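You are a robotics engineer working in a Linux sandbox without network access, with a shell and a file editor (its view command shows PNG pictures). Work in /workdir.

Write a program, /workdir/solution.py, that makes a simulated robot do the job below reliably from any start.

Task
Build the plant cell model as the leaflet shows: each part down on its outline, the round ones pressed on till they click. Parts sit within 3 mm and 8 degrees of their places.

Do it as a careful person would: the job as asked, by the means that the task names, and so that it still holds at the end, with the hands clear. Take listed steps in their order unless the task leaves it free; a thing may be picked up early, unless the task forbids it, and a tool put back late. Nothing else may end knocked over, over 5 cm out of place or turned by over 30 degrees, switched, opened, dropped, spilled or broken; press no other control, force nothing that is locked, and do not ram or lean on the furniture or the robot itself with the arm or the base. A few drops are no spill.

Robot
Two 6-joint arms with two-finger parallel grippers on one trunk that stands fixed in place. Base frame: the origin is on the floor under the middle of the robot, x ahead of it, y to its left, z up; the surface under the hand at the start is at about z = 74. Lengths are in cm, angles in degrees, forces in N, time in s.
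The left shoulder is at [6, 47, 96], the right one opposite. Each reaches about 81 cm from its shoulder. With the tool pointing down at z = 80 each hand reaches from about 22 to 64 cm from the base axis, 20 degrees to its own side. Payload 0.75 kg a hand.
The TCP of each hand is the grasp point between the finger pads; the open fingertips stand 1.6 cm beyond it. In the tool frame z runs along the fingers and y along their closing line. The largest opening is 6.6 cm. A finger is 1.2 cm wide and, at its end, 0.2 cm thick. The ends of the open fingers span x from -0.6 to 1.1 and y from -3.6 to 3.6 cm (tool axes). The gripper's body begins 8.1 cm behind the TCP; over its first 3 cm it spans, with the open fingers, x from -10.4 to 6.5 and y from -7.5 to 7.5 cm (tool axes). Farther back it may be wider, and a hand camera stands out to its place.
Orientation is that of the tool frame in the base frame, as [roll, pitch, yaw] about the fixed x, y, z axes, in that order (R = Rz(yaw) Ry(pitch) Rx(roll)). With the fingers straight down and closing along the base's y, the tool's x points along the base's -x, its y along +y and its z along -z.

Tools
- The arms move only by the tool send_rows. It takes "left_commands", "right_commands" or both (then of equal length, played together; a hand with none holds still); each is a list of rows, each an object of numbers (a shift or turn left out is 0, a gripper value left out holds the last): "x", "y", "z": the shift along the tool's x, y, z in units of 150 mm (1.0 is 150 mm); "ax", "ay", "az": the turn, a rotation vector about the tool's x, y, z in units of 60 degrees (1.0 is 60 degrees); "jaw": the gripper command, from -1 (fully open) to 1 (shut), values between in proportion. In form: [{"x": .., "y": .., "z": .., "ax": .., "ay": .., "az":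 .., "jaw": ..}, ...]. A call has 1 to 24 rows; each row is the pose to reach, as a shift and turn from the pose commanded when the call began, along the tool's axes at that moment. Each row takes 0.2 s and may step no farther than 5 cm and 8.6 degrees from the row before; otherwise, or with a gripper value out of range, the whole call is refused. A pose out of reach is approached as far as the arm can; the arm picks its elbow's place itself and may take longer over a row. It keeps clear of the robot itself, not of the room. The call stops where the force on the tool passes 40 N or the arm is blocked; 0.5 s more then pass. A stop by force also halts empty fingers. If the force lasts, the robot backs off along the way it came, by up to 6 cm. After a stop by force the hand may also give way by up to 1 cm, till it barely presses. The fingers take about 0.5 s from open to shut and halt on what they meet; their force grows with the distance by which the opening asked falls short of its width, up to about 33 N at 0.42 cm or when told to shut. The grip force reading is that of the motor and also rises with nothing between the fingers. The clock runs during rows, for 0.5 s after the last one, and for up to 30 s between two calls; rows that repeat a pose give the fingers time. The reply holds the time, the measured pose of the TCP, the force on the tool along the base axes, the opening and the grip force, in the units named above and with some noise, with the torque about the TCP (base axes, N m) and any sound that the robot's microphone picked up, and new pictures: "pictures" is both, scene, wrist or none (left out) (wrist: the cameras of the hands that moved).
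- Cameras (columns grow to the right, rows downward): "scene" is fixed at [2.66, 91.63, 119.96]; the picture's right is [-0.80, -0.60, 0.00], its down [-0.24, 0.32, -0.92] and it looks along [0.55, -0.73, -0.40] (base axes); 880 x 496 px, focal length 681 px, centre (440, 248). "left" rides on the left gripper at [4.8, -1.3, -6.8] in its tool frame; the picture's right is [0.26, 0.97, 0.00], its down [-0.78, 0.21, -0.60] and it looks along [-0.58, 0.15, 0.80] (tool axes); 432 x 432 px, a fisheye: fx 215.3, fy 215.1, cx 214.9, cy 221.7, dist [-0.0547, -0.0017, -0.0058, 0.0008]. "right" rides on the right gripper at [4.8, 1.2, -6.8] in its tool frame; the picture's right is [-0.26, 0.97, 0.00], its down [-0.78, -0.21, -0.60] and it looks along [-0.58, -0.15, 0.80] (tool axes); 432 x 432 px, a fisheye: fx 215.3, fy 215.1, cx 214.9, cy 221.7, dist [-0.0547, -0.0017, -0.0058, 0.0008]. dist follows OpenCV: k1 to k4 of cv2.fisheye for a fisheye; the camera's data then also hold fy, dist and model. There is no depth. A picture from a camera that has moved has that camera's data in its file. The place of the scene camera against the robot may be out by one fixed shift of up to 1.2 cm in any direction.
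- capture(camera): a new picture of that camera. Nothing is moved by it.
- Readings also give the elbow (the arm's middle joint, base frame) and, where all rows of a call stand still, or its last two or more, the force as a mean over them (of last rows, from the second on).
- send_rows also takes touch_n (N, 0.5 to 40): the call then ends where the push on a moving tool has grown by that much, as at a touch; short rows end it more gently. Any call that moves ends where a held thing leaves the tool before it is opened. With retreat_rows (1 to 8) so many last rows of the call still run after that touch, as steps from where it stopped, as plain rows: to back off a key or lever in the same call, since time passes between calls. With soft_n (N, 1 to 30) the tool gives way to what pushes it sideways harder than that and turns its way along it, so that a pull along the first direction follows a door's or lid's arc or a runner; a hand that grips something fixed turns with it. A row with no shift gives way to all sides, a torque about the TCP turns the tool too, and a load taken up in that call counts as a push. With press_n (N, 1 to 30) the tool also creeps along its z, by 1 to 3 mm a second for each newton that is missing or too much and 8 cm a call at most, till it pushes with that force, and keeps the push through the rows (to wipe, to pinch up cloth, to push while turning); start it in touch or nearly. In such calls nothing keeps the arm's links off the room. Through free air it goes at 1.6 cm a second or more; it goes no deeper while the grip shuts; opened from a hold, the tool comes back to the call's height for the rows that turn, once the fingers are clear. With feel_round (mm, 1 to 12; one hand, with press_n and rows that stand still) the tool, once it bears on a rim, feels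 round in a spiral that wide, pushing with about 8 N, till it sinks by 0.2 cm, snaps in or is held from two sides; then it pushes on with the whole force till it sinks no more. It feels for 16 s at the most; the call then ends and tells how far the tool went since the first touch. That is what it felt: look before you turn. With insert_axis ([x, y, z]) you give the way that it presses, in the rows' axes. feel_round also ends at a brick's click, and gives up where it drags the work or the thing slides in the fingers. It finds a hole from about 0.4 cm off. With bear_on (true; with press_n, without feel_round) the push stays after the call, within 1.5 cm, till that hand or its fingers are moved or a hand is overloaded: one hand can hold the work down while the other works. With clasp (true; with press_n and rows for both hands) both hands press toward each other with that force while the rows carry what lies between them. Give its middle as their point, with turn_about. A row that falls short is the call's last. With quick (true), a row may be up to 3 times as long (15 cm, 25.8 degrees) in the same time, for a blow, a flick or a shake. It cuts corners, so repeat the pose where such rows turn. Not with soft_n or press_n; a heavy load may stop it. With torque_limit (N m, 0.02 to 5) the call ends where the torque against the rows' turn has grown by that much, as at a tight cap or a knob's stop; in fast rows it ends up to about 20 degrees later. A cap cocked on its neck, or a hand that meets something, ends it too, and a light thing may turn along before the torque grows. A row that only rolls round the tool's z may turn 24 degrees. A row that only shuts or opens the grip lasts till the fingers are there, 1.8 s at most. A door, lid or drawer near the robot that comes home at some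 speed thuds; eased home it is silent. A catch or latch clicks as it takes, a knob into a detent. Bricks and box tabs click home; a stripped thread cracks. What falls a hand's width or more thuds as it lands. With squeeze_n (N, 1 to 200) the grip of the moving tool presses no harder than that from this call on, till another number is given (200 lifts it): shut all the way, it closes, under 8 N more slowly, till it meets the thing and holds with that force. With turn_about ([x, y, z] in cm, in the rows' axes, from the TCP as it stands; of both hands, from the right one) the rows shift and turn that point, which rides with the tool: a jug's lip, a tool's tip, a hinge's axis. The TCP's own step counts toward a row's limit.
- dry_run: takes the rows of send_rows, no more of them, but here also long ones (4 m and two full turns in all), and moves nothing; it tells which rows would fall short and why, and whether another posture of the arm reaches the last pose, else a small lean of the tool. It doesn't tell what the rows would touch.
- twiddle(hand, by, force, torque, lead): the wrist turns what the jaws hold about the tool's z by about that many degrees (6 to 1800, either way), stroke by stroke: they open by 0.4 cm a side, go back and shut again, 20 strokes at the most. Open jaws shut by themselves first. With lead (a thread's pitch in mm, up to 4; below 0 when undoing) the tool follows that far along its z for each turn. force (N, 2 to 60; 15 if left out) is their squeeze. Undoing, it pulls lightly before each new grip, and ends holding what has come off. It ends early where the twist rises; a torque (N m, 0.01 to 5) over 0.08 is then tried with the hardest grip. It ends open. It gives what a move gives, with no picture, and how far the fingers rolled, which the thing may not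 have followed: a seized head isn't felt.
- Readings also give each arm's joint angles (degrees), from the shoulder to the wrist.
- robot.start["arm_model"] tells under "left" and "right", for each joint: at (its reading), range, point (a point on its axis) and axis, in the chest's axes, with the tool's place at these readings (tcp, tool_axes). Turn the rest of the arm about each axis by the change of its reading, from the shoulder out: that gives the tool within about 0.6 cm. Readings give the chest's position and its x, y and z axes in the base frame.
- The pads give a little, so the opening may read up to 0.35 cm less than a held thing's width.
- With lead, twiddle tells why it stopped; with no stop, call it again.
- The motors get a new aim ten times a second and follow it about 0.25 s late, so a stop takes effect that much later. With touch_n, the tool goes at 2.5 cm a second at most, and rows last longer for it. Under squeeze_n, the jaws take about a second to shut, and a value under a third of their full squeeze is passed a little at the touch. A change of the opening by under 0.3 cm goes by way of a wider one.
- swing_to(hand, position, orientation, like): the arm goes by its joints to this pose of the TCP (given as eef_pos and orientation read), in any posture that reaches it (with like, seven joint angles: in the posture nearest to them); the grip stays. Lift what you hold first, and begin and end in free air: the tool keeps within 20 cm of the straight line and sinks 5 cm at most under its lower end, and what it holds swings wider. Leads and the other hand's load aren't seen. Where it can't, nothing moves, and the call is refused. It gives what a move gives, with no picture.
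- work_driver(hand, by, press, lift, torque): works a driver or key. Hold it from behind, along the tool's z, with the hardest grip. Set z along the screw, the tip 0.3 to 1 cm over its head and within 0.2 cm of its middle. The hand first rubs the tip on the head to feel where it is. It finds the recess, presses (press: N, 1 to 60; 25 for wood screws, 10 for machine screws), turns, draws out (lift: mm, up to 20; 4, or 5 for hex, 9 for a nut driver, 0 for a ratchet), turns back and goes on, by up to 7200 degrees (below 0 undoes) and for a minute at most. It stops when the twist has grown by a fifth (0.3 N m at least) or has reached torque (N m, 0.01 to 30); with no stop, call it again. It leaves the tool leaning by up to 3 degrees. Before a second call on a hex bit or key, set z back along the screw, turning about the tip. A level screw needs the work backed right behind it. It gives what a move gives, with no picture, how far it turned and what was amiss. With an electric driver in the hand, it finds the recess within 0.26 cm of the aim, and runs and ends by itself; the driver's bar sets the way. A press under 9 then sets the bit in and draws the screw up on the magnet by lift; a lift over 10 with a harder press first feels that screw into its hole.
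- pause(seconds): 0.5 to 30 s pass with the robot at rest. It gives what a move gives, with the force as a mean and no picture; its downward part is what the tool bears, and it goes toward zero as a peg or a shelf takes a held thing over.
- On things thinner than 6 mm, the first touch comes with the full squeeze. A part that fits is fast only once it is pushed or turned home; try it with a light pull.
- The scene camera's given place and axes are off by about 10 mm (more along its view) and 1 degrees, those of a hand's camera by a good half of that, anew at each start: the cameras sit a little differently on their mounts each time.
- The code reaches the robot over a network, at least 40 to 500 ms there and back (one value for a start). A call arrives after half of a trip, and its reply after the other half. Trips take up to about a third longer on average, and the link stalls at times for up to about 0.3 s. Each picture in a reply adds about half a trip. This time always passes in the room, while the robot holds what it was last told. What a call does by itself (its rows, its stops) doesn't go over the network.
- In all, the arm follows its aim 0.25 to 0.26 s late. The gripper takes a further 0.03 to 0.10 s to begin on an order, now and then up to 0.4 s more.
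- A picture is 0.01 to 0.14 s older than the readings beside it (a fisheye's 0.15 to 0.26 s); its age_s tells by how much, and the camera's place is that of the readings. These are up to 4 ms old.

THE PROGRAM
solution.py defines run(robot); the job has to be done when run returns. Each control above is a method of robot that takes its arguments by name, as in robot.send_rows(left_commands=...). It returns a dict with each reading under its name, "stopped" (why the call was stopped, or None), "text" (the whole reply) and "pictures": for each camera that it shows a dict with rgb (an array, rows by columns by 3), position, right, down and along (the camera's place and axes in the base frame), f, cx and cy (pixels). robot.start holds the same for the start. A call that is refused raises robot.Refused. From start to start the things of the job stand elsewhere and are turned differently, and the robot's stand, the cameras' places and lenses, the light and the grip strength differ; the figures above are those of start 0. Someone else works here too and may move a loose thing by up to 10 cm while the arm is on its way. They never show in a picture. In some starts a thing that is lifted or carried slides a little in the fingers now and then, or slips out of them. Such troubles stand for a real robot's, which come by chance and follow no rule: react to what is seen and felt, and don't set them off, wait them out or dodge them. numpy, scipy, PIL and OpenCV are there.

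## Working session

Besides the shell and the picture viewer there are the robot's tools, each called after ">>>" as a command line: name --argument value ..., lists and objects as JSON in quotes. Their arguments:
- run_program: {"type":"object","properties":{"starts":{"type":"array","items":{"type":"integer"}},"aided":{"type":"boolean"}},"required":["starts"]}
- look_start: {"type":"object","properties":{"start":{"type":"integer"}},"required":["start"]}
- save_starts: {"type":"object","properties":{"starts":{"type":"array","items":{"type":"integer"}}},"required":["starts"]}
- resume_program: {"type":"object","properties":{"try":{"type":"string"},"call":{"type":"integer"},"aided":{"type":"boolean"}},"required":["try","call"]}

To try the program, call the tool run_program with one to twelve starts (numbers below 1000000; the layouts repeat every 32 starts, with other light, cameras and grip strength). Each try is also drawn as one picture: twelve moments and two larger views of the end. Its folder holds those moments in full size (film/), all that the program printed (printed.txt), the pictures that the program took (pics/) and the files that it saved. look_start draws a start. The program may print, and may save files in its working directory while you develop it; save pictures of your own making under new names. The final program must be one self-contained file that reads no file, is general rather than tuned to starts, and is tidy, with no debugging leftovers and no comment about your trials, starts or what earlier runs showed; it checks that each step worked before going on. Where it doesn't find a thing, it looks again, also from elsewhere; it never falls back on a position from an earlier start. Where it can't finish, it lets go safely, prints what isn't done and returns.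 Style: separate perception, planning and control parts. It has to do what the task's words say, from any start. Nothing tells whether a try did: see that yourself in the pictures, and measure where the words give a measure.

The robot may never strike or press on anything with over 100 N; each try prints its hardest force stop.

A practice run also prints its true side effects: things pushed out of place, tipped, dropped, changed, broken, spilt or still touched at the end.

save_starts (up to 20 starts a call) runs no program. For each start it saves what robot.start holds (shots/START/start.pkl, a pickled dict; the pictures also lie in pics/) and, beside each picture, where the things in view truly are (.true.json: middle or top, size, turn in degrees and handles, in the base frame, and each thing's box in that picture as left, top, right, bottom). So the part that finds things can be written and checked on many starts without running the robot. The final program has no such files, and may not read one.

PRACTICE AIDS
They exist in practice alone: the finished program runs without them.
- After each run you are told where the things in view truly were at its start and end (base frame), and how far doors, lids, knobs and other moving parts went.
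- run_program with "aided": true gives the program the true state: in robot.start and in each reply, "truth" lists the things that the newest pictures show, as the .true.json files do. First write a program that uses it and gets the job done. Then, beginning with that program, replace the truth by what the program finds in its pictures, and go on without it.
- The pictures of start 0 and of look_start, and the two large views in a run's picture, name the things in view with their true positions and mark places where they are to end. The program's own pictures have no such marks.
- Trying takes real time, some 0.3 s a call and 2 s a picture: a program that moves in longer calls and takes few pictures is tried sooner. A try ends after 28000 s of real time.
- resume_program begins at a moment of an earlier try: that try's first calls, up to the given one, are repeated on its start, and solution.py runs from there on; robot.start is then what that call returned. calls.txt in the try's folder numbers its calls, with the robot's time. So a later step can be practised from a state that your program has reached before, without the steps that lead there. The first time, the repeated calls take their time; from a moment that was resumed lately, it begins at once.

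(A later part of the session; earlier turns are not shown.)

View /workdir/v/r.png

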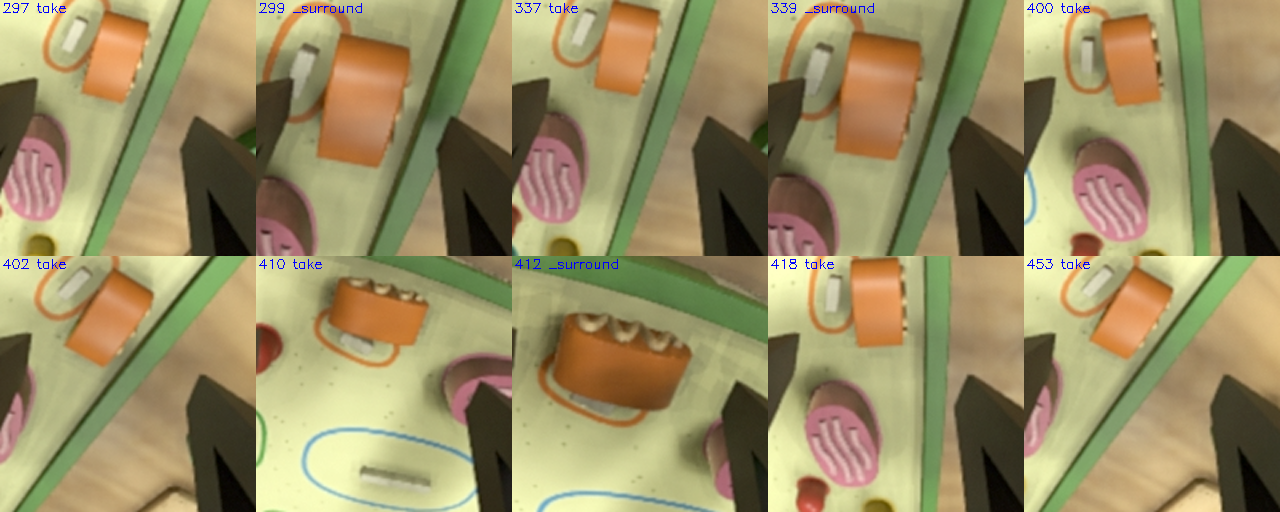

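```bash
cd /workdir; ls; ls dev runs | head -120; wc -l src/*.py; diff -r src dev/src_028 && echo same
```

```text
dev
final.py
l.sh
mk.sh
pics
runs
shots
solution.py
src
start0
v
dev:
b1.py
ba.py
ba1.pkl
ba2.pkl
ba2.py
c1.py
c10.py
c11.py
c2.py
c3.py
c4.py
c5.py
c6.py
c7.py
c8.py
c9.py
cal.pkl
calls.py
chk.py
col.py
devlib.py
drop.py
dropstat.py
e1.py
e2.py
e3.py
e4.py
e5.py
e6.py
e7.py
e8.py
e9.py
ed.py
endtruth.py
f1.py
f2.py
f3.py
f4.py
f5.py
feel.py
fing.pkl
fing.py
fits.pkl
g0.py
good_013.py
guard.py
inj_feel.py
inj_pop.py
l1.py
lay.py
lint.py
load.py
mont.py
p1.py
p10.py
p2.py
p3.py
p4.pkl
p4.py
p5.py
p6.py
p7.py
p8.py
p9.py
q1.py
rec.py
s1.py
s2.py
seatoff.py
seatoff2.py
show.py
src_017
src_019
src_021
src_025
src_028
stress.py
t1.py
t10.pkl
t10.py
t11.py
t12.py
t13.py
t14.py
t2.py
t3.py
t4.py
t5.py
t6.py
t7.py
t8.py
t9.py
terr.pkl
trace.py
v1.py
v2.py
v3.py
x1.py
x2.py
xlib.py

runs:
002_start1
003_start1
004_start1
005_start11
005_start3
005_start35
006_start11
007_start0
007_start10
007_start14
007_start15
007_start2
007_start3
007_start6
007_start9
008_start11
008_start12
    20 src/00_head.py
   103 src/10_kit.py
   137 src/20_geom.py
   231 src/30_view.py
   136 src/32_base.py
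   109 src/34_part.py
   206 src/36_find.py
    76 src/38_terrain.py
    88 src/40_bench.py
   141 src/50_kin.py
   350 src/60_plan.py
   219 src/70_arm.py
   194 src/80_skills.py
   301 src/85_handling.py
   131 src/90_main.py
  2442 total
same
```

```bash
cd /workdir; cat src/00_head.py src/10_kit.py src/20_geom.py src/30_view.py
```

```text
"""Builds the plant cell model in the leaflet's order, by sight of the two hand cameras.

The arms are first calibrated on the cell base and the table is mapped. The base is drawn nearer if its slots are hard
to reach. Each part is then taken, lined up over its outline, lowered onto its rib or pressed onto its peg, and checked.

Lengths are in cm, angles in degrees, forces in N. Poses are 4 x 4 matrices, in the robot's base frame unless said
otherwise; "the base" is the cell base, and a part's frame lies in its foot.
"""
import itertools
from copy import copy
from dataclasses import dataclass, field, replace
from functools import cached_property

import cv2
import numpy as np
from scipy.ndimage import gaussian_filter1d
from scipy.optimize import linear_sum_assignment
from scipy.spatial.transform import Rotation


# ======================================================================
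# The kit, as the leaflet shows it
# ======================================================================

@dataclass(frozen=True)
class Kind:
    """A kind of part, with the height of its dome or the border and step of the plate on its top.

    Ink is the colour of its printed outline. Its tint (redness and blueness against wood) runs from deep to pale with
    the glare on it; bloom is how much wider it looks in pictures than it is.
    """
    name: str
    length: float
    width: float
    height: float
    ink: tuple
    deep: tuple
    pale: tuple
    brightness: tuple = (-1.6, 1.0)
    dome: float = 0.0
    plate: tuple = ()
    bloom: float = 0.997

    @property
    def round(self):
        return self.length == self.width

    @property
    def tint(self):
        return np.r_[np.add(self.deep, self.pale) / 2, 0.12 * sum(self.brightness) * (self.dome > 0)]

    @property
    def grip_heights(self):
        """How far above the part's foot the fingertips may stay, each with its cost; the usual one comes first."""
        if self.dome:
            return (0.38, 0), (0.58, 1.0)
        return ((0.8, 0), (1.35, 0.7)) if self.plate else ((0.62, 0), (1.2, 4.0))

    @property
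    def grip_height(self):
        return self.grip_heights[0][0]

    @property
    def power(self):
        """The exponent of the superellipse that is its outline."""
        return 2.0 if self.round else 2.55


STARCH = Kind("starch grain", 2.2, 2.2, 2.04, dome=1.05, bloom=1.012,
              ink=(225, 222, 195), deep=(-0.1, 0.15), pale=(-0.17, 0.28), brightness=(-0.4, 1.0))
VESICLE = Kind("vesicle", 1.6, 1.6, 1.84, dome=0.73, bloom=0.99,
               ink=(175, 55, 40), deep=(0.82, 0.12), pale=(0.64, -0.06))
YELLOW = Kind("yellow reticulum", 4.4, 1.9, 1.73, ink=(220, 185, 55), deep=(0.06, -1.1), pale=(-0.02, -0.28))
TEAL = Kind("teal reticulum", 5.7, 2.2, 1.79, ink=(45, 120, 110), deep=(-0.85, 0.26), pale=(-0.52, 0.27))
GOLGI = Kind("golgi body", 4.7, 2.7, 1.8, ink=(210, 115, 130), deep=(0.33, 0.43), pale=(0.13, 0.44))
MITO = Kind("mitochondrion", 3.3, 1.7, 1.72, ink=(215, 125, 45), deep=(0.42, -0.62), pale=(0.07, 0.04))
CHLORO = Kind("chloroplast", 4.0, 2.1, 1.72, ink=(70, 135, 50), deep=(-0.8, -0.45), pale=(-0.48, 0.04))
NUCLEUS = Kind("nucleus", 5.0, 5.0, 2.2, plate=(0.47, 0.3), ink=(110, 65, 125), deep=(0.12, 0.75), pale=(-0.04, 0.57))
NUCLEOLUS = Kind("nucleolus", 1.8, 1.8, 1.76, dome=0.82, bloom=0.975,
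                 ink=(30, 25, 35), deep=(0.02, 0.16), pale=(-0.05, 0.37), brightness=(-2.5, -0.6))
VACUOLE = Kind("vacuole", 9.6, 5.2, 2.57, plate=(0.46, 0.15),
               ink=(85, 140, 180), deep=(-0.62, 0.56), pale=(-0.42, 0.45))
KINDS = (STARCH, VESICLE, YELLOW, TEAL, GOLGI, MITO, CHLORO, NUCLEUS, NUCLEOLUS, VACUOLE)


@dataclass(frozen=True)
class Slot:
    """A part's place in the frame of the cell base's floor."""
    step: int
    kind: Kind
    x: float
    y: float
    yaw: float = 0.0
    z: float = 0.0

    @property
    def pose(self):
        return level_frame(self.x, self.y, self.z, self.yaw)


SLOTS = (
    Slot(2, STARCH, -3.6, 3.6), Slot(2, VESICLE, -3.4, -4.2), Slot(2, VESICLE, 11.0, -5.5),
    Slot(3, YELLOW, -6.6, -7.7), Slot(3, TEAL, -8.8, -3.6, -8),
    Slot(4, GOLGI, 0.8, -6.6, 10),
    Slot(5, MITO, -10.0, 7.2, 30), Slot(5, MITO, 1.8, 6.4, 20), Slot(5, MITO, 7.2, -6.8, -12),
    Slot(6, CHLORO, -4.2, 7.5, 8), Slot(6, CHLORO, 7.8, 6.6, -15), Slot(6, CHLORO, 11.3, 0.0, 90),
    Slot(7, NUCLEUS, -8.6, 1.8),
    Slot(8, NUCLEOLUS, -8.6, 1.8, z=NUCLEUS.height),
    Slot(9, VACUOLE, 3.2, 0.0),
)

BASE_HALF = (15.0, 11.0)
BASE_CORNER = 3.05
RIM_WIDTH = 0.91
RIM_HEIGHT = 0.59
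FLOOR_HEIGHT = 2.0
FLOOR_COLOUR = np.array([212.0, 210.0, 145.0])
TABLE_Z = 74.0
FLOOR_Z = TABLE_Z + FLOOR_HEIGHT
WIDEST_GAP = 6.6
GRIP_POINT = np.array([0.3, 0.0, 1.0])


# ======================================================================
# Geometry
# ======================================================================

def turn(vector):
    """Rotation matrix of a rotation vector in degrees."""
    return cv2.Rodrigues(np.radians(np.asarray(vector, float)))[0]


def turn_of(matrix):
    """Rotation vector, in degrees, of a rotation matrix."""
    return Rotation.from_matrix(matrix[:3, :3]).as_rotvec(degrees=True)


def frame(place=(0, 0, 0), axes=np.eye(3)):
    """A pose as a 4 x 4 matrix, or a stack of them."""
    pose = np.zeros(np.broadcast_shapes(np.shape(place)[:-1], np.shape(axes)[:-2]) + (4, 4))
    pose[..., :3, :3], pose[..., :3, 3], pose[..., 3, 3] = axes, place, 1
    return pose


def level_axes(yaw):
    c, s = np.cos(np.radians(yaw)), np.sin(np.radians(yaw))
    return np.stack([c, -s, 0 * c, s, c, 0 * c, 0 * c, 0 * c, 1 + 0 * c], -1).reshape(np.shape(yaw) + (3, 3))


def level_frame(x, y, z, yaw):
    return frame((x, y, z), level_axes(yaw))


def levelled(pose, z):
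    return level_frame(*pose[:2, 3], z, yaw_of(pose))


def twist(step):
    """Pose of six numbers: a shift and a rotation vector."""
    return frame(step[:3], turn(step[3:]))


def twist_of(pose):
    return np.r_[pose[:3, 3], turn_of(pose)]


def inverse(pose):
    axes = np.swapaxes(pose[..., :3, :3], -1, -2)
    return frame(-(axes @ pose[..., :3, 3:])[..., 0], axes)


def carry(pose, points):
    return np.asarray(points, float) @ pose[:3, :3].T + pose[:3, 3]


def shifted(pose, shift):
    return frame(pose[..., :3, 3] + shift, pose[..., :3, :3])


def raised(pose, height):
    return shifted(pose, (0, 0, height))


def apart(first, second):
    """The distance between two poses, seen from above."""
    return np.linalg.norm(first[..., :2, 3] - second[..., :2, 3], axis=-1)


def unit(vectors):
    return vectors / (np.linalg.norm(vectors, axis=-1, keepdims=True) + 1e-12)


def wrap(angle, period=360.0):
    return (angle + period / 2) % period - period / 2


def bearing(vector):
    return np.degrees(np.arctan2(vector[1], vector[0]))


def yaw_of(pose):
    return bearing(pose[:2, 0])


def lean_of(pose):
    return np.degrees(np.arccos(np.clip(pose[..., 2, 2], -1, 1)))


def heading_vector(heading):
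    return level_axes(heading)[..., 0]


def tool_axes(heading, tilt=0.0):
    """Fingers down, camera looking toward heading; a tilt points the fingers that way too."""
    c, s = np.cos(np.radians(tilt)), np.sin(np.radians(tilt))
    tilted = np.stack([-c, 0 * c, s, 0 * c, 1 + 0 * c, 0 * c, -s, 0 * c, -c], -1)
    return level_axes(heading) @ tilted.reshape(np.shape(tilt) + (3, 3))


def heading_of(tool):
    return np.degrees(np.arctan2(-tool[..., 0, 1], tool[..., 1, 1]))


def tilt_of(tool):
    return 180 - lean_of(tool)


def oval(half_length, half_width, power, count):
    """Evenly spaced points and unit tangents of a superellipse, counter-clockwise."""
    angle = np.linspace(0, 2 * np.pi, 720, endpoint=False)
    c, s = np.cos(angle), np.sin(angle)
    radius = (abs(c) ** power + abs(s) ** power) ** (-1 / power)
    points = np.c_[half_length * radius * c, half_width * radius * s, 0 * c]
    along = np.r_[0, np.cumsum(np.linalg.norm(np.diff(points, axis=0), axis=1))]
    index = np.searchsorted(along, np.linspace(0, along[-1], count, endpoint=False))
    return points[index], unit(points[(index + 1) % 720] - points[index - 1])


def octagon(half_length, half_width, corner):
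    a, b, c = half_length, half_width, corner
    return np.array([[a, b - c], [a - c, b], [c - a, b], [-a, b - c],
                     [-a, c - b], [c - a, -b], [a - c, -b], [a, c - b]])


def lattice(reach, step, axes):
    """Shifts on a grid spanned by the given axes."""
    steps = np.arange(-round(reach / step), round(reach / step) + 1) * step
    return np.stack(np.meshgrid(*[steps] * len(axes)), -1).reshape(-1, len(axes)) @ np.asarray(axes, float)


def base_corners(base):
    return carry(base, np.c_[octagon(*BASE_HALF, BASE_CORNER), np.zeros(8)])


def off_base(base, points):
    """How far outside the cell base's edge each point is, seen from above; below 0 within it."""
    x, y = np.moveaxis(abs(carry(inverse(base), points)[..., :2]) - BASE_HALF, -1, 0)
    return np.maximum(np.maximum(x, y), (x + y + BASE_CORNER) / np.sqrt(2))


# ======================================================================
# Perception: pictures
# ======================================================================

class Lens:
    """A hand camera's fisheye, between camera axes and pixels."""

    def __init__(self, picture):
        self.focal = np.array([picture["f"], picture.get("fy", picture["f"])])
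        self.centre = np.array([picture["cx"], picture["cy"]])
        self.dist = np.asarray(picture["dist"], float)
        self.height, self.width = picture["rgb"].shape[:2]
        columns, rows = np.meshgrid(np.arange(self.width), np.arange(self.height))
        self.all_rays = self.rays(np.stack([columns, rows], -1)).astype(np.float32)
        self.field = self.in_field(np.stack([columns, rows], -1))

    def in_field(self, pixels):
        return np.hypot(pixels[..., 0] - self.width / 2, pixels[..., 1] - self.height / 2) < self.width / 2 - 7

    def _stretch(self, angle):
        square, k = angle * angle, self.dist
        return 1 + square * (k[0] + square * (k[1] + square * (k[2] + square * k[3])))

    def pixels(self, points):
        across = np.hypot(points[..., 0], points[..., 1]) + 1e-12
        angle = np.minimum(np.arctan2(across, points[..., 2]), 1.7)
        return points[..., :2] * (angle * self._stretch(angle) / across)[..., None] * self.focal + self.centre

    def rays(self, pixels):
        flat = (np.asarray(pixels, float) - self.centre) / self.focal
        radius = np.linalg.norm(flat, axis=-1) + 1e-12
        angle = radius
        for _ in range(8):
            angle = np.minimum(radius / self._stretch(angle), 1.7)
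        return np.concatenate([flat * (np.sin(angle) / radius)[..., None], np.cos(angle)[..., None]], -1)


class Fingers:
    """The two wedge-shaped fingers as a hand's camera sees them."""

    TIP = 1.6

    def __init__(self, mount, gap):
        self.mount, self.gap = mount, gap

    def hide(self, points, margin=0.08):
        """Whether a finger is in front of each point given in the camera's axes."""
        normals = np.array([[0, 0, 1], [-1, 0, 0.36], [1, 0, 0.2], [0, -1, -0.1], [0, 1, 0.44]], np.float32)
        bounds = self.TIP * normals[:, 2] + (0, 0.17, 0.82, -self.gap / 2, self.gap / 2 + 0.18) + margin
        hidden = False
        for side in (1, -1):
            faces = normals * (1, side, 1)
            room = (bounds - faces @ self.mount[:3, 3]).astype(np.float32)
            rate = points @ (faces @ self.mount[:3, :3]).T.astype(np.float32) + 1e-9
            enter = np.where(rate < 0, room / rate, 0).max(-1)
            leave = np.where(rate > 0, room / rate, 1).min(-1)
            hidden = hidden | (np.maximum(enter, 0) < np.minimum(leave, 1))
        return hidden


class View:
    """One picture of a hand's camera, with the best known poses of that camera and of the cell base."""

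    WOOD = np.array([0.23, -0.42, 4.75], np.float32)
    FLOOR_TINT = np.array([-0.2, 0.07, 0.3], np.float32)

    def __init__(self, rgb, lens, pose, fingers, base):
        self.rgb = rgb.astype(np.float32)
        self.log = np.log(self.rgb + 8)
        self.lens, self.pose, self.fingers, self.base = lens, pose, fingers, base
        self.finger_mask = fingers.hide(30 * lens.all_rays)
        self.clear = lens.field & ~self.finger_mask

    @cached_property
    def tint(self):
        """Each pixel's redness, blueness and brightness against the wood, whatever the camera's white balance."""
        red, green, blue = np.moveaxis(self.log, -1, 0)
        tint = np.stack([red - green, blue - green, self.log.mean(-1)], -1) - self.WOOD
        on_floor = self._off_base(FLOOR_Z) < 0
        misses = (tint - on_floor[..., None] * self.FLOOR_TINT)[::4, ::4][self.clear[::4, ::4]]
        cast = np.zeros(3, np.float32)
        for spread in (0.15, 0.1, 0.07, 0.05, 0.05):
            weights = np.exp(-0.5 * np.square((misses - cast) / (spread, 1.5 * spread, 0.5)).sum(1)) + 1e-9
            cast = (weights @ misses / weights.sum()).astype(np.float32)
        return tint - cast

    @cached_property
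    def grain(self):
        """The edges' directions as vectors at twice their angle, about 1 long on any clear edge."""
        smooth = cv2.GaussianBlur(self.log, (0, 0), 0.9)
        right, down = (cv2.Sobel(smooth, cv2.CV_32F, *order, scale=0.125) for order in ((1, 0), (0, 1)))
        right, down = (slope - 0.55 * slope.mean(-1, keepdims=True) for slope in (right, down))
        xx, xy, yy = (right * right).sum(-1), (right * down).sum(-1), (down * down).sum(-1)
        return np.stack([xx - yy, 2 * xy], -1) / (xx + yy + 0.022 ** 2)[..., None]

    def colouring(self, kind):
        """From 0 to 1: how far each pixel's tint has gone from the wood's toward that of a kind of part."""
        wanted = kind.tint.astype(np.float32)
        return np.clip(self.tint @ wanted / (wanted @ wanted), 0, 1) * self.clear

    def edginess(self, pixels, normals):
        """From -1 to 1: how plainly an edge with that normal runs through each pixel."""
        grain = sample(self.grain, pixels.reshape(-1, pixels.shape[-2], 2)).reshape(pixels.shape)
        return grain[..., 0] * (normals[:, 0] ** 2 - normals[:, 1] ** 2) + grain[..., 1] * 2 * normals.prod(1)

    def pixels(self, points):
        return self.lens.pixels(carry(inverse(self.pose), points))

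    def _off_base(self, height):
        """How far outside the cell base each pixel's ray comes down to a height."""
        rays = self.lens.all_rays @ self.pose[:3, :3].T
        lengths = (height - self.pose[2, 3]) / np.minimum(rays[..., 2:], -1e-3)
        return off_base(self.base, self.pose[:3, 3] + lengths * rays)

    @cached_property
    def _beside_base(self):
        view = copy(self)
        view.tint, view.grain = self.tint, self.grain
        view.clear = self.clear & (self._off_base(FLOOR_Z + RIM_HEIGHT) > 0.3)
        return view

    def toward(self, point):
        """The view of a part at a point: beside the cell base, what that hides is left out."""
        return self if off_base(self.base, point) < 0 else self._beside_base

    def _look_up(self, mask, pixels):
        index = np.round(pixels).astype(int)
        return mask[np.clip(index[..., 1], 0, self.lens.height - 1), np.clip(index[..., 0], 0, self.lens.width - 1)]

    def is_clear(self, pixels):
        return self._look_up(self.clear, pixels)

    def before_fingers(self, pixels, points):
        """Whether points in the camera's axes, at those pixels, stand out against a finger behind them."""
        return self._look_up(self.finger_mask, pixels) & ~self.fingers.hide(points)

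    def cover(self, points):
        """Marks as hidden all that lies behind a convex body, given by points in the room."""
        mask = np.zeros(self.clear.shape, np.uint8)
        cv2.fillConvexPoly(mask, cv2.convexHull(np.round(self.pixels(points)).astype(np.int32)), 1)
        self.clear &= cv2.dilate(mask, np.ones((7, 7))) == 0

    def from_above(self, image, points):
        """One of the view's images at a grid of points in the room, and where they are seen."""
        pixels = self.pixels(points)
        return sample(image, pixels), self.is_clear(pixels)


def level_grid(middle, half, height, scale):
    """Points of a level square, scale to the cm: columns run along x, rows along y."""
    steps = np.arange(-round(half * scale), round(half * scale) + 1) / scale
    x, y = np.meshgrid(middle[0] + steps, middle[1] + steps)
    return np.stack([x, y, np.full_like(x, height)], -1)


def sample(image, pixels):
    pixels = pixels.astype(np.float32)
    return cv2.remap(image, pixels[..., 0], pixels[..., 1], cv2.INTER_LINEAR, borderMode=cv2.BORDER_REPLICATE)


def profiles(image, pixels, normals, offsets):
    """Picture values along each normal, averaged over three parallel lines."""
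    lines = pixels[:, None] + offsets[None, :, None] * normals[:, None]
    sideways = np.c_[-normals[:, 1], normals[:, 0]][:, None]
    return sum(sample(image, lines + k * sideways) for k in (-1, 0, 1)) / 3


def peak_near(response, index):
    """Sub-sample place of the maximum of each row next to index."""
    rows = np.arange(len(index))
    index = np.clip(index, 3, response.shape[1] - 4)
    index = index - 2 + np.argmax(np.stack([response[rows, index + k] for k in range(-2, 3)], 1), 1)
    before, here, after = (response[rows, index + k] for k in (-1, 0, 1))
    return index + np.clip(0.5 * (before - after) / np.minimum(before - 2 * here + after, -1e-9), -1, 1)


def edge_normals(lens, pose, points, tangents):
    """Pixels of a model's edge points and the edges' normals in the picture."""
    pixels = lens.pixels(carry(pose, points))
    along = unit(lens.pixels(carry(pose, points + 0.01 * tangents)) - pixels)
    return pixels, np.c_[-along[:, 1], along[:, 0]]


def edge_gradients(lens, pose, points, normals):
    """Pixels of model points, and how they move along their normals with a twist of the model."""
    seen = carry(pose, points)
    pixels = lens.pixels(seen)
    slope = np.stack([((lens.pixels(seen + 1e-3 * axis) - pixels) * normals).sum(1) * 1e3
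                      for axis in pose[:3, :3].T], 1)
    return pixels, np.c_[slope, np.radians(np.cross(points, slope))]


@dataclass
class Edges:
    """Points on a model's edges, their normals in a picture, where it shows them, and with what weight."""
    points: np.ndarray
    normals: np.ndarray
    found: np.ndarray
    weights: np.ndarray

    @staticmethod
    def join(groups):
        return Edges(*map(np.concatenate, zip(*((one.points, one.normals, one.found, one.weights) for one in groups))))


@dataclass
class Fit:
    """A model's pose in the camera, and how many of its visible edge points lie on edges."""
    pose: np.ndarray
    hits: int
    visible: int

    @property
    def support(self):
        return self.hits / max(self.visible, 1)


def fit_edges(lens, pose, edges, scale, guess, spread):
    """Robustly fits a pose in the camera to edges, and tells which of them it meets.

    The pose is held to a guess within a spread: six twists of the model, or their sizes along its own axes.
    """
    spread = np.diag(spread) if np.ndim(spread) == 1 else spread
    prior, misses = np.linalg.inv(spread.T @ spread), np.full(len(edges.points), np.inf)
    for _ in range(4 if len(edges.points) >= 8 else 0):
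        pixels, jacobian = edge_gradients(lens, pose, edges.points, edges.normals)
        misses = ((edges.found - pixels) * edges.normals).sum(1)
        trust = edges.weights / (1 + np.square(misses / scale)) ** 2 / scale ** 2
        pull = jacobian.T @ (trust * misses) + prior @ twist_of(inverse(pose) @ guess)
        pose = pose @ twist(np.linalg.solve(jacobian.T @ (jacobian * trust[:, None]) + prior, pull))
    return pose, (abs(misses) < 1.0) & (edges.weights > 0.09)
```

```bash
cd /workdir; cat src/34_part.py src/36_find.py src/40_bench.py
```

```text
# ======================================================================
# Perception: the parts
# ======================================================================

class Shape:
    """A part's convex body, with its foot in the plane z = 0, and its outline in pictures."""

    RING = 48
    BEVEL = (0.12, 0.12)

    def __init__(self, kind):
        self.kind = kind
        a, b, top = kind.bloom * kind.length / 2, kind.bloom * kind.width / 2, kind.height
        if kind.dome:
            slope = np.radians(np.arange(0, 90, 9))
            levels = [(0, 0), *zip(a * (1 - np.cos(slope)), top - kind.dome * (1 - np.sin(slope)))]
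        else:
            border, step = kind.plate or self.BEVEL
            levels = [(0, 0), (0, top - step), (border, top)]
        rings = [oval(a - inset, b - inset, kind.power, self.RING) for inset, _ in levels]
        self.cloud = np.vstack([ring + (0, 0, z) for (ring, _), (_, z) in zip(rings, levels)])
        self.shoulder, self.shoulder_tangents = self.cloud[self.RING:2 * self.RING], rings[1][1]
        self.plate, self.plate_tangents = self.cloud[-self.RING::2], rings[-1][1][::2]

    def outline(self, pose, count=64):
        """Points and tangents of the silhouette, for a pose in the camera."""
        seen = carry(pose, self.cloud)
        ahead = unit(seen.mean(0))
        across = unit(np.cross(ahead, (0, 1, 0.01)))
        flat = np.c_[seen @ across, seen @ np.cross(ahead, across)] / np.maximum(seen @ ahead, 0.1)[:, None]
        hull = cv2.convexHull(flat.astype(np.float32), returnPoints=False)[:, 0]
        hull = np.r_[hull, hull[0]]
        along = np.r_[0, np.cumsum(np.linalg.norm(np.diff(flat[hull], axis=0), axis=1))]
        marks = np.linspace(0, along[-1], count, endpoint=False)
        points = np.stack([np.interp(marks, along, column) for column in self.cloud[hull].T], 1)
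        return points, unit(np.roll(points, -1, 0) - np.roll(points, 1, 0))

    def crease(self, pose):
        """The stretch of a flat top's edge that lies inside the silhouette."""
        sight = unit(inverse(pose)[:3, 3] - self.shoulder)
        facing = (sight * np.cross(self.shoulder_tangents, (0, 0, 1))).sum(1) > 0.2
        use = facing & (sight[:, 2] > 0.2) & (self.kind.dome == 0)
        return self.shoulder[use], self.shoulder_tangents[use]

    def edges(self, pose, count=64):
        """The silhouette, the crease, and the edge of the pale plate that some parts have on top."""
        use = (unit(inverse(pose)[:3, 3] - self.plate)[:, 2] > 0.3) & bool(self.kind.plate)
        pieces = self.outline(pose, count), self.crease(pose), (self.plate[use], self.plate_tangents[use])
        return [np.vstack(column) for column in zip(*pieces)]

    def measure(self, view, pose, reach, above=-1.0):
        """The visible edges above a height on the part, sought within a reach in pixels."""
        points, tangents = self.edges(pose)
        pixels, normals = edge_normals(view.lens, pose, points, tangents)
        use = view.is_clear(pixels) | (view.lens.in_field(pixels) & view.before_fingers(pixels, carry(pose, points)))
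        use &= points[:, 2] > above
        points, pixels, normals = points[use], pixels[use], normals[use]
        if not use.any():
            return Edges(points, normals, pixels, np.zeros(0))
        offsets = np.arange(-reach - 3, reach + 3.1, 0.5)
        steepness = np.linalg.norm(gaussian_filter1d(profiles(view.rgb, pixels, normals, offsets), 1.5, 1, 1), axis=2)
        match = view.edginess(pixels + offsets[:, None, None] * normals, normals).T
        merit = np.sqrt(steepness) * np.maximum(match, 0) * np.exp(-0.3 * np.square(offsets / reach))
        index = merit[:, 6:-6].argmax(1) + 6
        found = pixels + (offsets[0] + 0.5 * peak_near(steepness, index))[:, None] * normals
        return Edges(points, normals, found, np.clip(match[np.arange(len(index)), index], 0, 1) ** 2)

    def search(self, view, poses, shifts, above=-1.0):
        """Of all the poses in the camera, each with all the shifts, the one whose edges and colour match best."""
        colouring = view.colouring(self.kind)
        best, best_score = poses[0], -np.inf
        for pose in poses:
            points, tangents = self.edges(pose, 36)
            weights = np.where(points[:, 2] > 0.5, 1.0, 0.5 * (points[:, 2] > above))
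            pixels = view.lens.pixels(carry(pose, points) + shifts[:, None])
            match = view.edginess(pixels, edge_normals(view.lens, pose, points, tangents)[1])
            ring = pixels[:, :36]
            spokes = ring - ring.mean(1, keepdims=True)
            filling = sample(colouring, ring - 0.25 * spokes) - sample(colouring, ring + 0.25 * spokes)
            clear = view.is_clear(pixels)
            scores = np.where(clear, match, 0.3) @ weights / weights.sum() + 0.5 * (filling * clear[:, :36]).mean(1)
            wall = self.crease(pose)[0][::2] * (1, 1, 0) + (0, 0, self.shoulder[0, 2] / 2)
            if len(wall):
                wall = view.lens.pixels(carry(pose, wall) + shifts[:, None])
                scores += 0.4 * np.where(view.is_clear(wall), sample(colouring, wall) - 0.7, 0).mean(1)
            if scores.max() > best_score:
                best, best_score = shifted(pose, shifts[scores.argmax()]), scores.max()
        return best, best_score

    def fit(self, view, guess, spread, above=-1.0):
        """Refines a pose in the camera that is good to a few pixels, held to the guess within a spread."""
        pose = guess
        for reach in (3.5, 2.5, 1.5, 1.5):
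            edges = self.measure(view, pose, reach, above)
            pose, hits = fit_edges(view.lens, pose, edges, reach / 2.2, guess, spread)
        clear = view.is_clear(edges.found)
        return Fit(pose, int((hits & clear).sum()), max(clear.sum(), 20))

    def tints(self, view, pose):
        """The tints at points spread within the silhouette."""
        pixels = view.lens.pixels(carry(pose, self.outline(pose, 24)[0]))
        middle = pixels.mean(0)
        within = middle + (pixels - middle) * np.array([0.25, 0.5, 0.65, 0.8])[:, None, None]
        return sample(view.tint, within)[view.is_clear(within)]


SHAPES = {kind: Shape(kind) for kind in KINDS}


@dataclass(eq=False)
class Part:
    """A loose part, with the pose of its foot in the room and how sure that sighting is."""
    kind: Kind
    pose: np.ndarray
    sureness: float = 1.0
    failed_grips: list = field(default_factory=list)

    @property
    def middle(self):
        return carry(self.pose, (0, 0, self.kind.height / 2))

    @property
    def body(self):
        return carry(self.pose, SHAPES[self.kind].cloud)

    def among(self, parts, reach):
        """The last of some parts that is of this one's kind and within reach of it, or None."""
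        near = [part for part in parts if part.kind == self.kind and apart(part.pose, self.pose) < reach]
        return near[-1] if near else None

    def bears(self, point):
        """Whether something at that point would stand on the part's plate."""
        x, y, _ = carry(inverse(self.pose), point)
        return bool(self.kind.plate) and np.hypot(x / self.kind.length, y / self.kind.width) < 0.45

    def move_to(self, pose):
        """Takes a newly seen pose, the way round that is nearest to the old one."""
        twist_round = wrap(yaw_of(inverse(self.pose) @ pose))
        back = twist_round if self.kind.round else twist_round - wrap(twist_round, 180)
        self.pose = pose @ frame(axes=level_axes(-back))
        if lean_of(self.pose) < 3:
            self.pose = levelled(self.pose, self.pose[2, 3])

    def footprint(self, margin=0.0):
        """Points whose convex hull, seen from above, is the part grown by a margin."""
        body = self.body
        return body + margin * unit((body - self.middle) * (1, 1, 0))


def tint_miss(kind, tints):
    """How far tints are from those that a kind of part shows."""
    span = np.subtract(kind.deep, kind.pale)
    rest = tints[..., :2] - kind.pale
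    rest = rest - np.clip(rest @ span / (span @ span), 0, 1)[..., None] * span
    shade = tints[..., 2] - np.clip(tints[..., 2], *kind.brightness)
    return np.sqrt(np.square(rest).sum(-1) + np.square(0.4 * shade)) / max(np.linalg.norm(kind.tint[:2]) / 0.4, 1)


def is_wood(tints):
    """Wood keeps its hue in shade and glare, which only deepen or pale it."""
    paleness = tints[..., 1]
    return ((abs(tints[..., 0] + 0.4 * paleness) < 0.085) & (paleness > -0.25) & (paleness < 0.17)
            & (tints[..., 2] > -1.0))


def is_floor(tints):
    return (np.linalg.norm(tints[..., :2] - View.FLOOR_TINT[:2], axis=-1) < 0.13) & (tints[..., 2] > -1.0)


class PartFinder:
    """Finds the loose parts in one view: spots of their colour first, then their outline round each spot."""

    SCALE = 3.0
    BEAM_EDGE = 19.0

    def __init__(self, view, ground):
        self.view, self.base, self.ground = view, view.base, ground
        eye = view.pose[:3, 3]
        self.grid = level_grid(eye, max(1.45 * (eye[2] - TABLE_Z), 20), TABLE_Z + 1.5, self.SCALE)
        on_base = off_base(self.base, self.grid) < 0
        self.grid[on_base, 2] += FLOOR_HEIGHT
        self.tint, self.seen = view.from_above(view.tint, self.grid)
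        self.seen &= self.grid[..., 0] > self.BEAM_EDGE

    def _blurred(self, radius):
        weight = self.seen.astype(np.float32)
        total, count = (cv2.GaussianBlur(image, (0, 0), radius * self.SCALE)
                        for image in (self.tint * weight[..., None], weight))
        return total / np.maximum(count, 1e-3)[..., None]

    def spots(self, kind, most=8):
        inner, outer = self._blurred(0.22 * kind.width), self._blurred(0.7 * kind.width + 0.5)
        contrast = ((inner - outer) @ unit(kind.tint) * (tint_miss(kind, inner) < 0.17) * self.seen).astype(np.float32)
        size = 2 * int(kind.length * self.SCALE / 2) + 1
        peaks = contrast >= np.maximum(cv2.dilate(contrast, np.ones((size, size))), 0.12 * np.linalg.norm(kind.tint))
        return self.grid[peaks][np.argsort(-contrast[peaks])[:most]]

    def _surround(self, view, shape, pose):
        """The share of bare ground round an outline."""
        pixels = view.lens.pixels(carry(pose, shape.outline(pose, 24)[0]))
        per_cm = view.lens.focal[0] / np.linalg.norm(pose[:3, 3])
        ring = pixels + unit(pixels - pixels.mean(0)) * per_cm * np.array([0.6, 1.0])[:, None, None]
        tints = sample(view.tint, ring)[view.is_clear(ring)]
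        near_base = off_base(self.base, (view.pose @ pose)[:3, 3]) < 1
        return (is_wood(tints) | (is_floor(tints) & near_base)).sum() / max(len(tints), 12)

    def examine(self, kind, spot):
        """The part of that kind that fits round a spot, or None."""
        view, shape = self.view.toward(spot), SHAPES[kind]
        foot = np.r_[(spot + 0.7 * unit(spot - view.pose[:3, 3]))[:2], self.ground(spot)]
        poses = inverse(view.pose) @ frame(foot, level_axes(np.arange(0, 1 if kind.round else 180, 12)))
        step = max(0.17, 2 * np.linalg.norm(poses[0, :3, 3]) / view.lens.focal[0])
        rough, score = shape.search(view, poses, lattice(1.3 + 0.1 * kind.length, step, view.pose[:2, :3]))
        if score < 0.3:
            return None
        fit = shape.fit(view, rough, (0.6, 0.6, 0.35, 0.3, 0.3, 8))
        tints = shape.tints(view, fit.pose)
        if len(tints) < 40:
            return None
        misses = {other: tint_miss(other, tints.mean(0)) for other in KINDS}
        colour = np.exp(-np.square(misses[kind] / 0.15)) * (misses[kind] < min(misses.values()) + 0.04)
        near = np.interp(np.linalg.norm(fit.pose[:3, 3]), (14, 17), (0.85, 0))
        alone = np.interp(self._surround(view, shape, fit.pose), (0.3, 0.75), (near, 1))
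        return Part(kind, view.pose @ fit.pose, fit.support * colour * alone)

    def find(self, kinds, expected):
        """The parts of some kinds that the view shows, also looked for where some are expected."""
        spots = [(kind, spot) for kind in kinds for spot in self.spots(kind)]
        spots += [(part.kind, part.middle) for part in expected
                  if all(kind != part.kind or np.linalg.norm((spot - part.middle)[:2]) > 1 for kind, spot in spots)]
        parts = [self.examine(kind, spot) for kind, spot in spots]
        return distinct([part for part in parts if part and part.sureness >= 0.3])


def shows(view, part):
    """Whether a part would be in plain sight."""
    near = apart(part.pose, view.pose) < 1.2 * (view.pose[2, 3] - TABLE_Z)
    return near and view.toward(part.middle).is_clear(view.pixels(part.body[::8])).mean() > 0.85


def distinct(parts):
    """The surest of the sightings at each place."""
    kept = []
    for part in sorted(parts, key=lambda part: -part.sureness):
        if all(np.linalg.norm((part.middle - other.middle)[:2]) > 0.5 * (part.kind.width + other.kind.width)
               for other in kept):
            kept.append(part)
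    return kept


def slid_in_sight(pose, camera, height):
    """A pose moved to another height along the line in which a camera sees it."""
    sight = raised(pose, 1)[:3, 3] - camera[:3, 3]
    return shifted(pose, sight * (height - pose[2, 3]) / sight[2])


def drawn_to_height(pose, camera, height):
    """A sighting moved part of the way to a height, along the line of sight, in which it is least sure."""
    sight = unit(raised(pose, 1)[:3, 3] - camera[:3, 3])
    return shifted(pose, sight * sight[2] * np.clip(height - pose[2, 3], -0.35, 0.35) / (sight[2] ** 2 + 0.6))


def standing_level(seen, mapped):
    """The likeliest level for a part to stand on, from its height as seen and the map's."""
    levels = np.array([TABLE_Z, TABLE_Z + Terrain.TRAY_FLOOR, max(mapped, TABLE_Z + Terrain.TRAY_FLOOR)])
    return levels[abs(levels - 0.6 * seen - 0.4 * mapped).argmin()]


def refit_standing(view, kind, guess, ground, reach, yaws=(0,)):
    """The pose in the room, and the support, of a part that stands within reach of a guess, at about a height."""
    view, shape, into_camera = view.toward(guess[:3, 3]), SHAPES[kind], inverse(view.pose)
    shifts, results = lattice(reach, 0.12, guess[:3, :2].T @ view.pose[:3, :3]), []
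    for rise in (-0.25, 0, 0.25, 0.5):
        seen = into_camera @ slid_in_sight(guess, view.pose, ground + rise)
        turned = seen @ frame(axes=level_axes((0,) if kind.round else yaws))
        for near in (shifts, shifts[np.linalg.norm(shifts, axis=1) < 0.3]):
            rough, score = shape.search(view, turned, near)
            fit = shape.fit(view, rough, (0.4, 0.4, 0.15, 0.3, 0.3, 6))
            pose = view.pose @ fit.pose
            surprise = 0.4 * (pose[2, 3] - ground - 0.1) ** 2 + 0.1 * apart(pose, view.pose @ seen) ** 2
            results.append((fit.support + 0.3 * score - surprise, pose, fit.support))
    return max(results, key=lambda result: result[0])[1:]


def refit_held(view, kind, held):
    """The pose in the tool, and the support, of a held part that may have slid, swung or turned square in the grip."""
    shape, from_tool, pivot = SHAPES[kind], inverse(view.fingers.mount), frame(GRIP_POINT)
    above, skew = -1.0 if kind.dome else 0.5, 0 if kind.round else wrap(heading_of(inverse(held)), 90)

    def moved(step):
        return pivot @ twist(step) @ inverse(pivot) @ held

    def play(shift, swing, roll):
        steps = np.diag([shift, 0.03 + 0.003 * abs(skew), shift, roll, swing, 0])[:5]
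        return np.array([twist_of(inverse(held) @ moved(step)) for step in steps]
                        + [(0, 0, 0, 0, 0, roll + 0.2 + 0.2 * abs(skew))])

    fit = shape.fit(view, from_tool @ held, play(0.07, 0.6, 0.3), above)
    for swings, enough in (((0, -5, 5, -10, 10), 0.76), ((-16, 16, -22, 22, -28, 28, -34, 34), 0.83)):
        if fit.support < 0.75:
            swung = [from_tool @ moved((0, 0, 0, 0, swing, 0)) @ frame(axes=level_axes(yaw))
                     for swing in swings for yaw in np.linspace(0, skew, int(abs(skew) / 4) + 1)]
            rough, _ = shape.search(view, swung, lattice(1.0, 0.1, from_tool[:3, [0, 2]].T), above)
            slid = shape.fit(view, rough, play(0.2, 2, 1.5), above)
            fit = slid if slid.support > max(fit.support + 0.15, enough) else fit
    return view.fingers.mount @ fit.pose, fit.support


def seat_support(view, kind, seat):
    """From 0 to 1: how plainly a view shows a part right at a pose in the room."""
    shape = SHAPES[kind]
    fit = shape.fit(view, inverse(view.pose) @ seat, (0.05, 0.05, 0.03, 0.2, 0.2, 1), above=0.6)
    tints = shape.tints(view, fit.pose)
    there = is_floor(tints).sum() < 0.5 * len(tints) or kind is STARCH
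    return fit.support * (there and apart(view.pose @ fit.pose, seat) < 0.25)
# ======================================================================
# Perception: what is known of the table
# ======================================================================

@dataclass
class Bench:
    """The cell base, the slots that hold their parts, the sightings of loose parts, and those that didn't last."""
    base: np.ndarray
    terrain: Terrain = None
    parts: list = field(default_factory=list)
    placed: list = field(default_factory=list)
    vanished: list = field(default_factory=list)

    @property
    def open_slots(self):
        return [slot for slot in SLOTS if slot not in self.placed]

    @property
    def round_slots_filled(self):
        return [slot for slot in SLOTS if slot.kind.round and slot in self.placed]

    @property
    def placed_parts(self):
        return [Part(slot.kind, self.base @ slot.pose) for slot in self.placed]

    def ground(self, point):
        """The height at which a part would stand at that point."""
        if off_base(self.base, point) < 0:
            return FLOOR_Z + max((part.kind.height for part in self.placed_parts if part.bears(point)), default=0)
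        if self.terrain is None:
            return TABLE_Z + Terrain.TRAY_FLOOR / 2
        return min(self.terrain.at(self.terrain.heights, point), TABLE_Z + Terrain.TRAY_FLOOR)

    def wanted(self, kind):
        return sum(slot.kind == kind for slot in self.open_slots)

    def loose(self, kind):
        """The surest sightings of a kind, as many as the model still needs."""
        sightings = [part for part in self.parts if part.kind == kind]
        return sorted(sightings, key=lambda part: -part.sureness)[:self.wanted(kind)]

    def sure(self, kind):
        return [part for part in self.loose(kind) if part.sureness > 0.5]

    @property
    def loose_parts(self):
        return [part for kind in KINDS for part in self.loose(kind)]

    def reopen(self, slot):
        """Counts a slot's part as loose again, and returns it."""
        self.placed.remove(slot)
        self.parts.append(Part(slot.kind, self.base @ slot.pose))
        return self.parts[-1]

    def note_fallen(self, part):
        """Books a part that has left a hand; it is likelier to be thereabouts than at any spare sighting."""
        kept = self.loose(part.kind)[:self.wanted(part.kind) - 1]
        for other in self.parts:
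            if other.kind == part.kind and other not in kept:
                other.sureness = min(other.sureness, 0.4)
        self.parts.append(part)

    def update(self, view, kinds=KINDS, aim=None):
        """Takes in what a view shows of the loose parts, and doubts those that it should show and doesn't."""
        kinds = [kind for kind in kinds if self.wanted(kind)]
        missed = [part for part in self.parts if part is aim or (part.kind in kinds and shows(view, part))]
        for seen in PartFinder(view, self.ground).find(kinds, missed):
            if seen.among(self.placed_parts, 1):
                continue
            part = seen.among(self.parts, 2)
            if not part:
                seen.failed_grips = (seen.among(self.vanished, 2) or seen).failed_grips
                self.parts.append(seen)
                continue
            if seen.sureness > part.sureness - 0.25 or part in missed:
                part.move_to(seen.pose)
            part.sureness = min(max(part.sureness, seen.sureness) + 0.15 * min(part.sureness, seen.sureness), 1)
            missed = [other for other in missed if other is not part]
        for part in missed:
            part.sureness *= 0.5
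        self.vanished += [part for part in missed if part.sureness < 0.3]
        self.parts = [part for part in distinct(self.parts) if part.sureness >= 0.3]

    def confirm(self, part, view):
        """Whether a view that is aimed at a part shows it about where it was."""
        part.sureness = min(part.sureness, 0.55)
        self.update(view, [part.kind], aim=part)
        return part in self.parts
```

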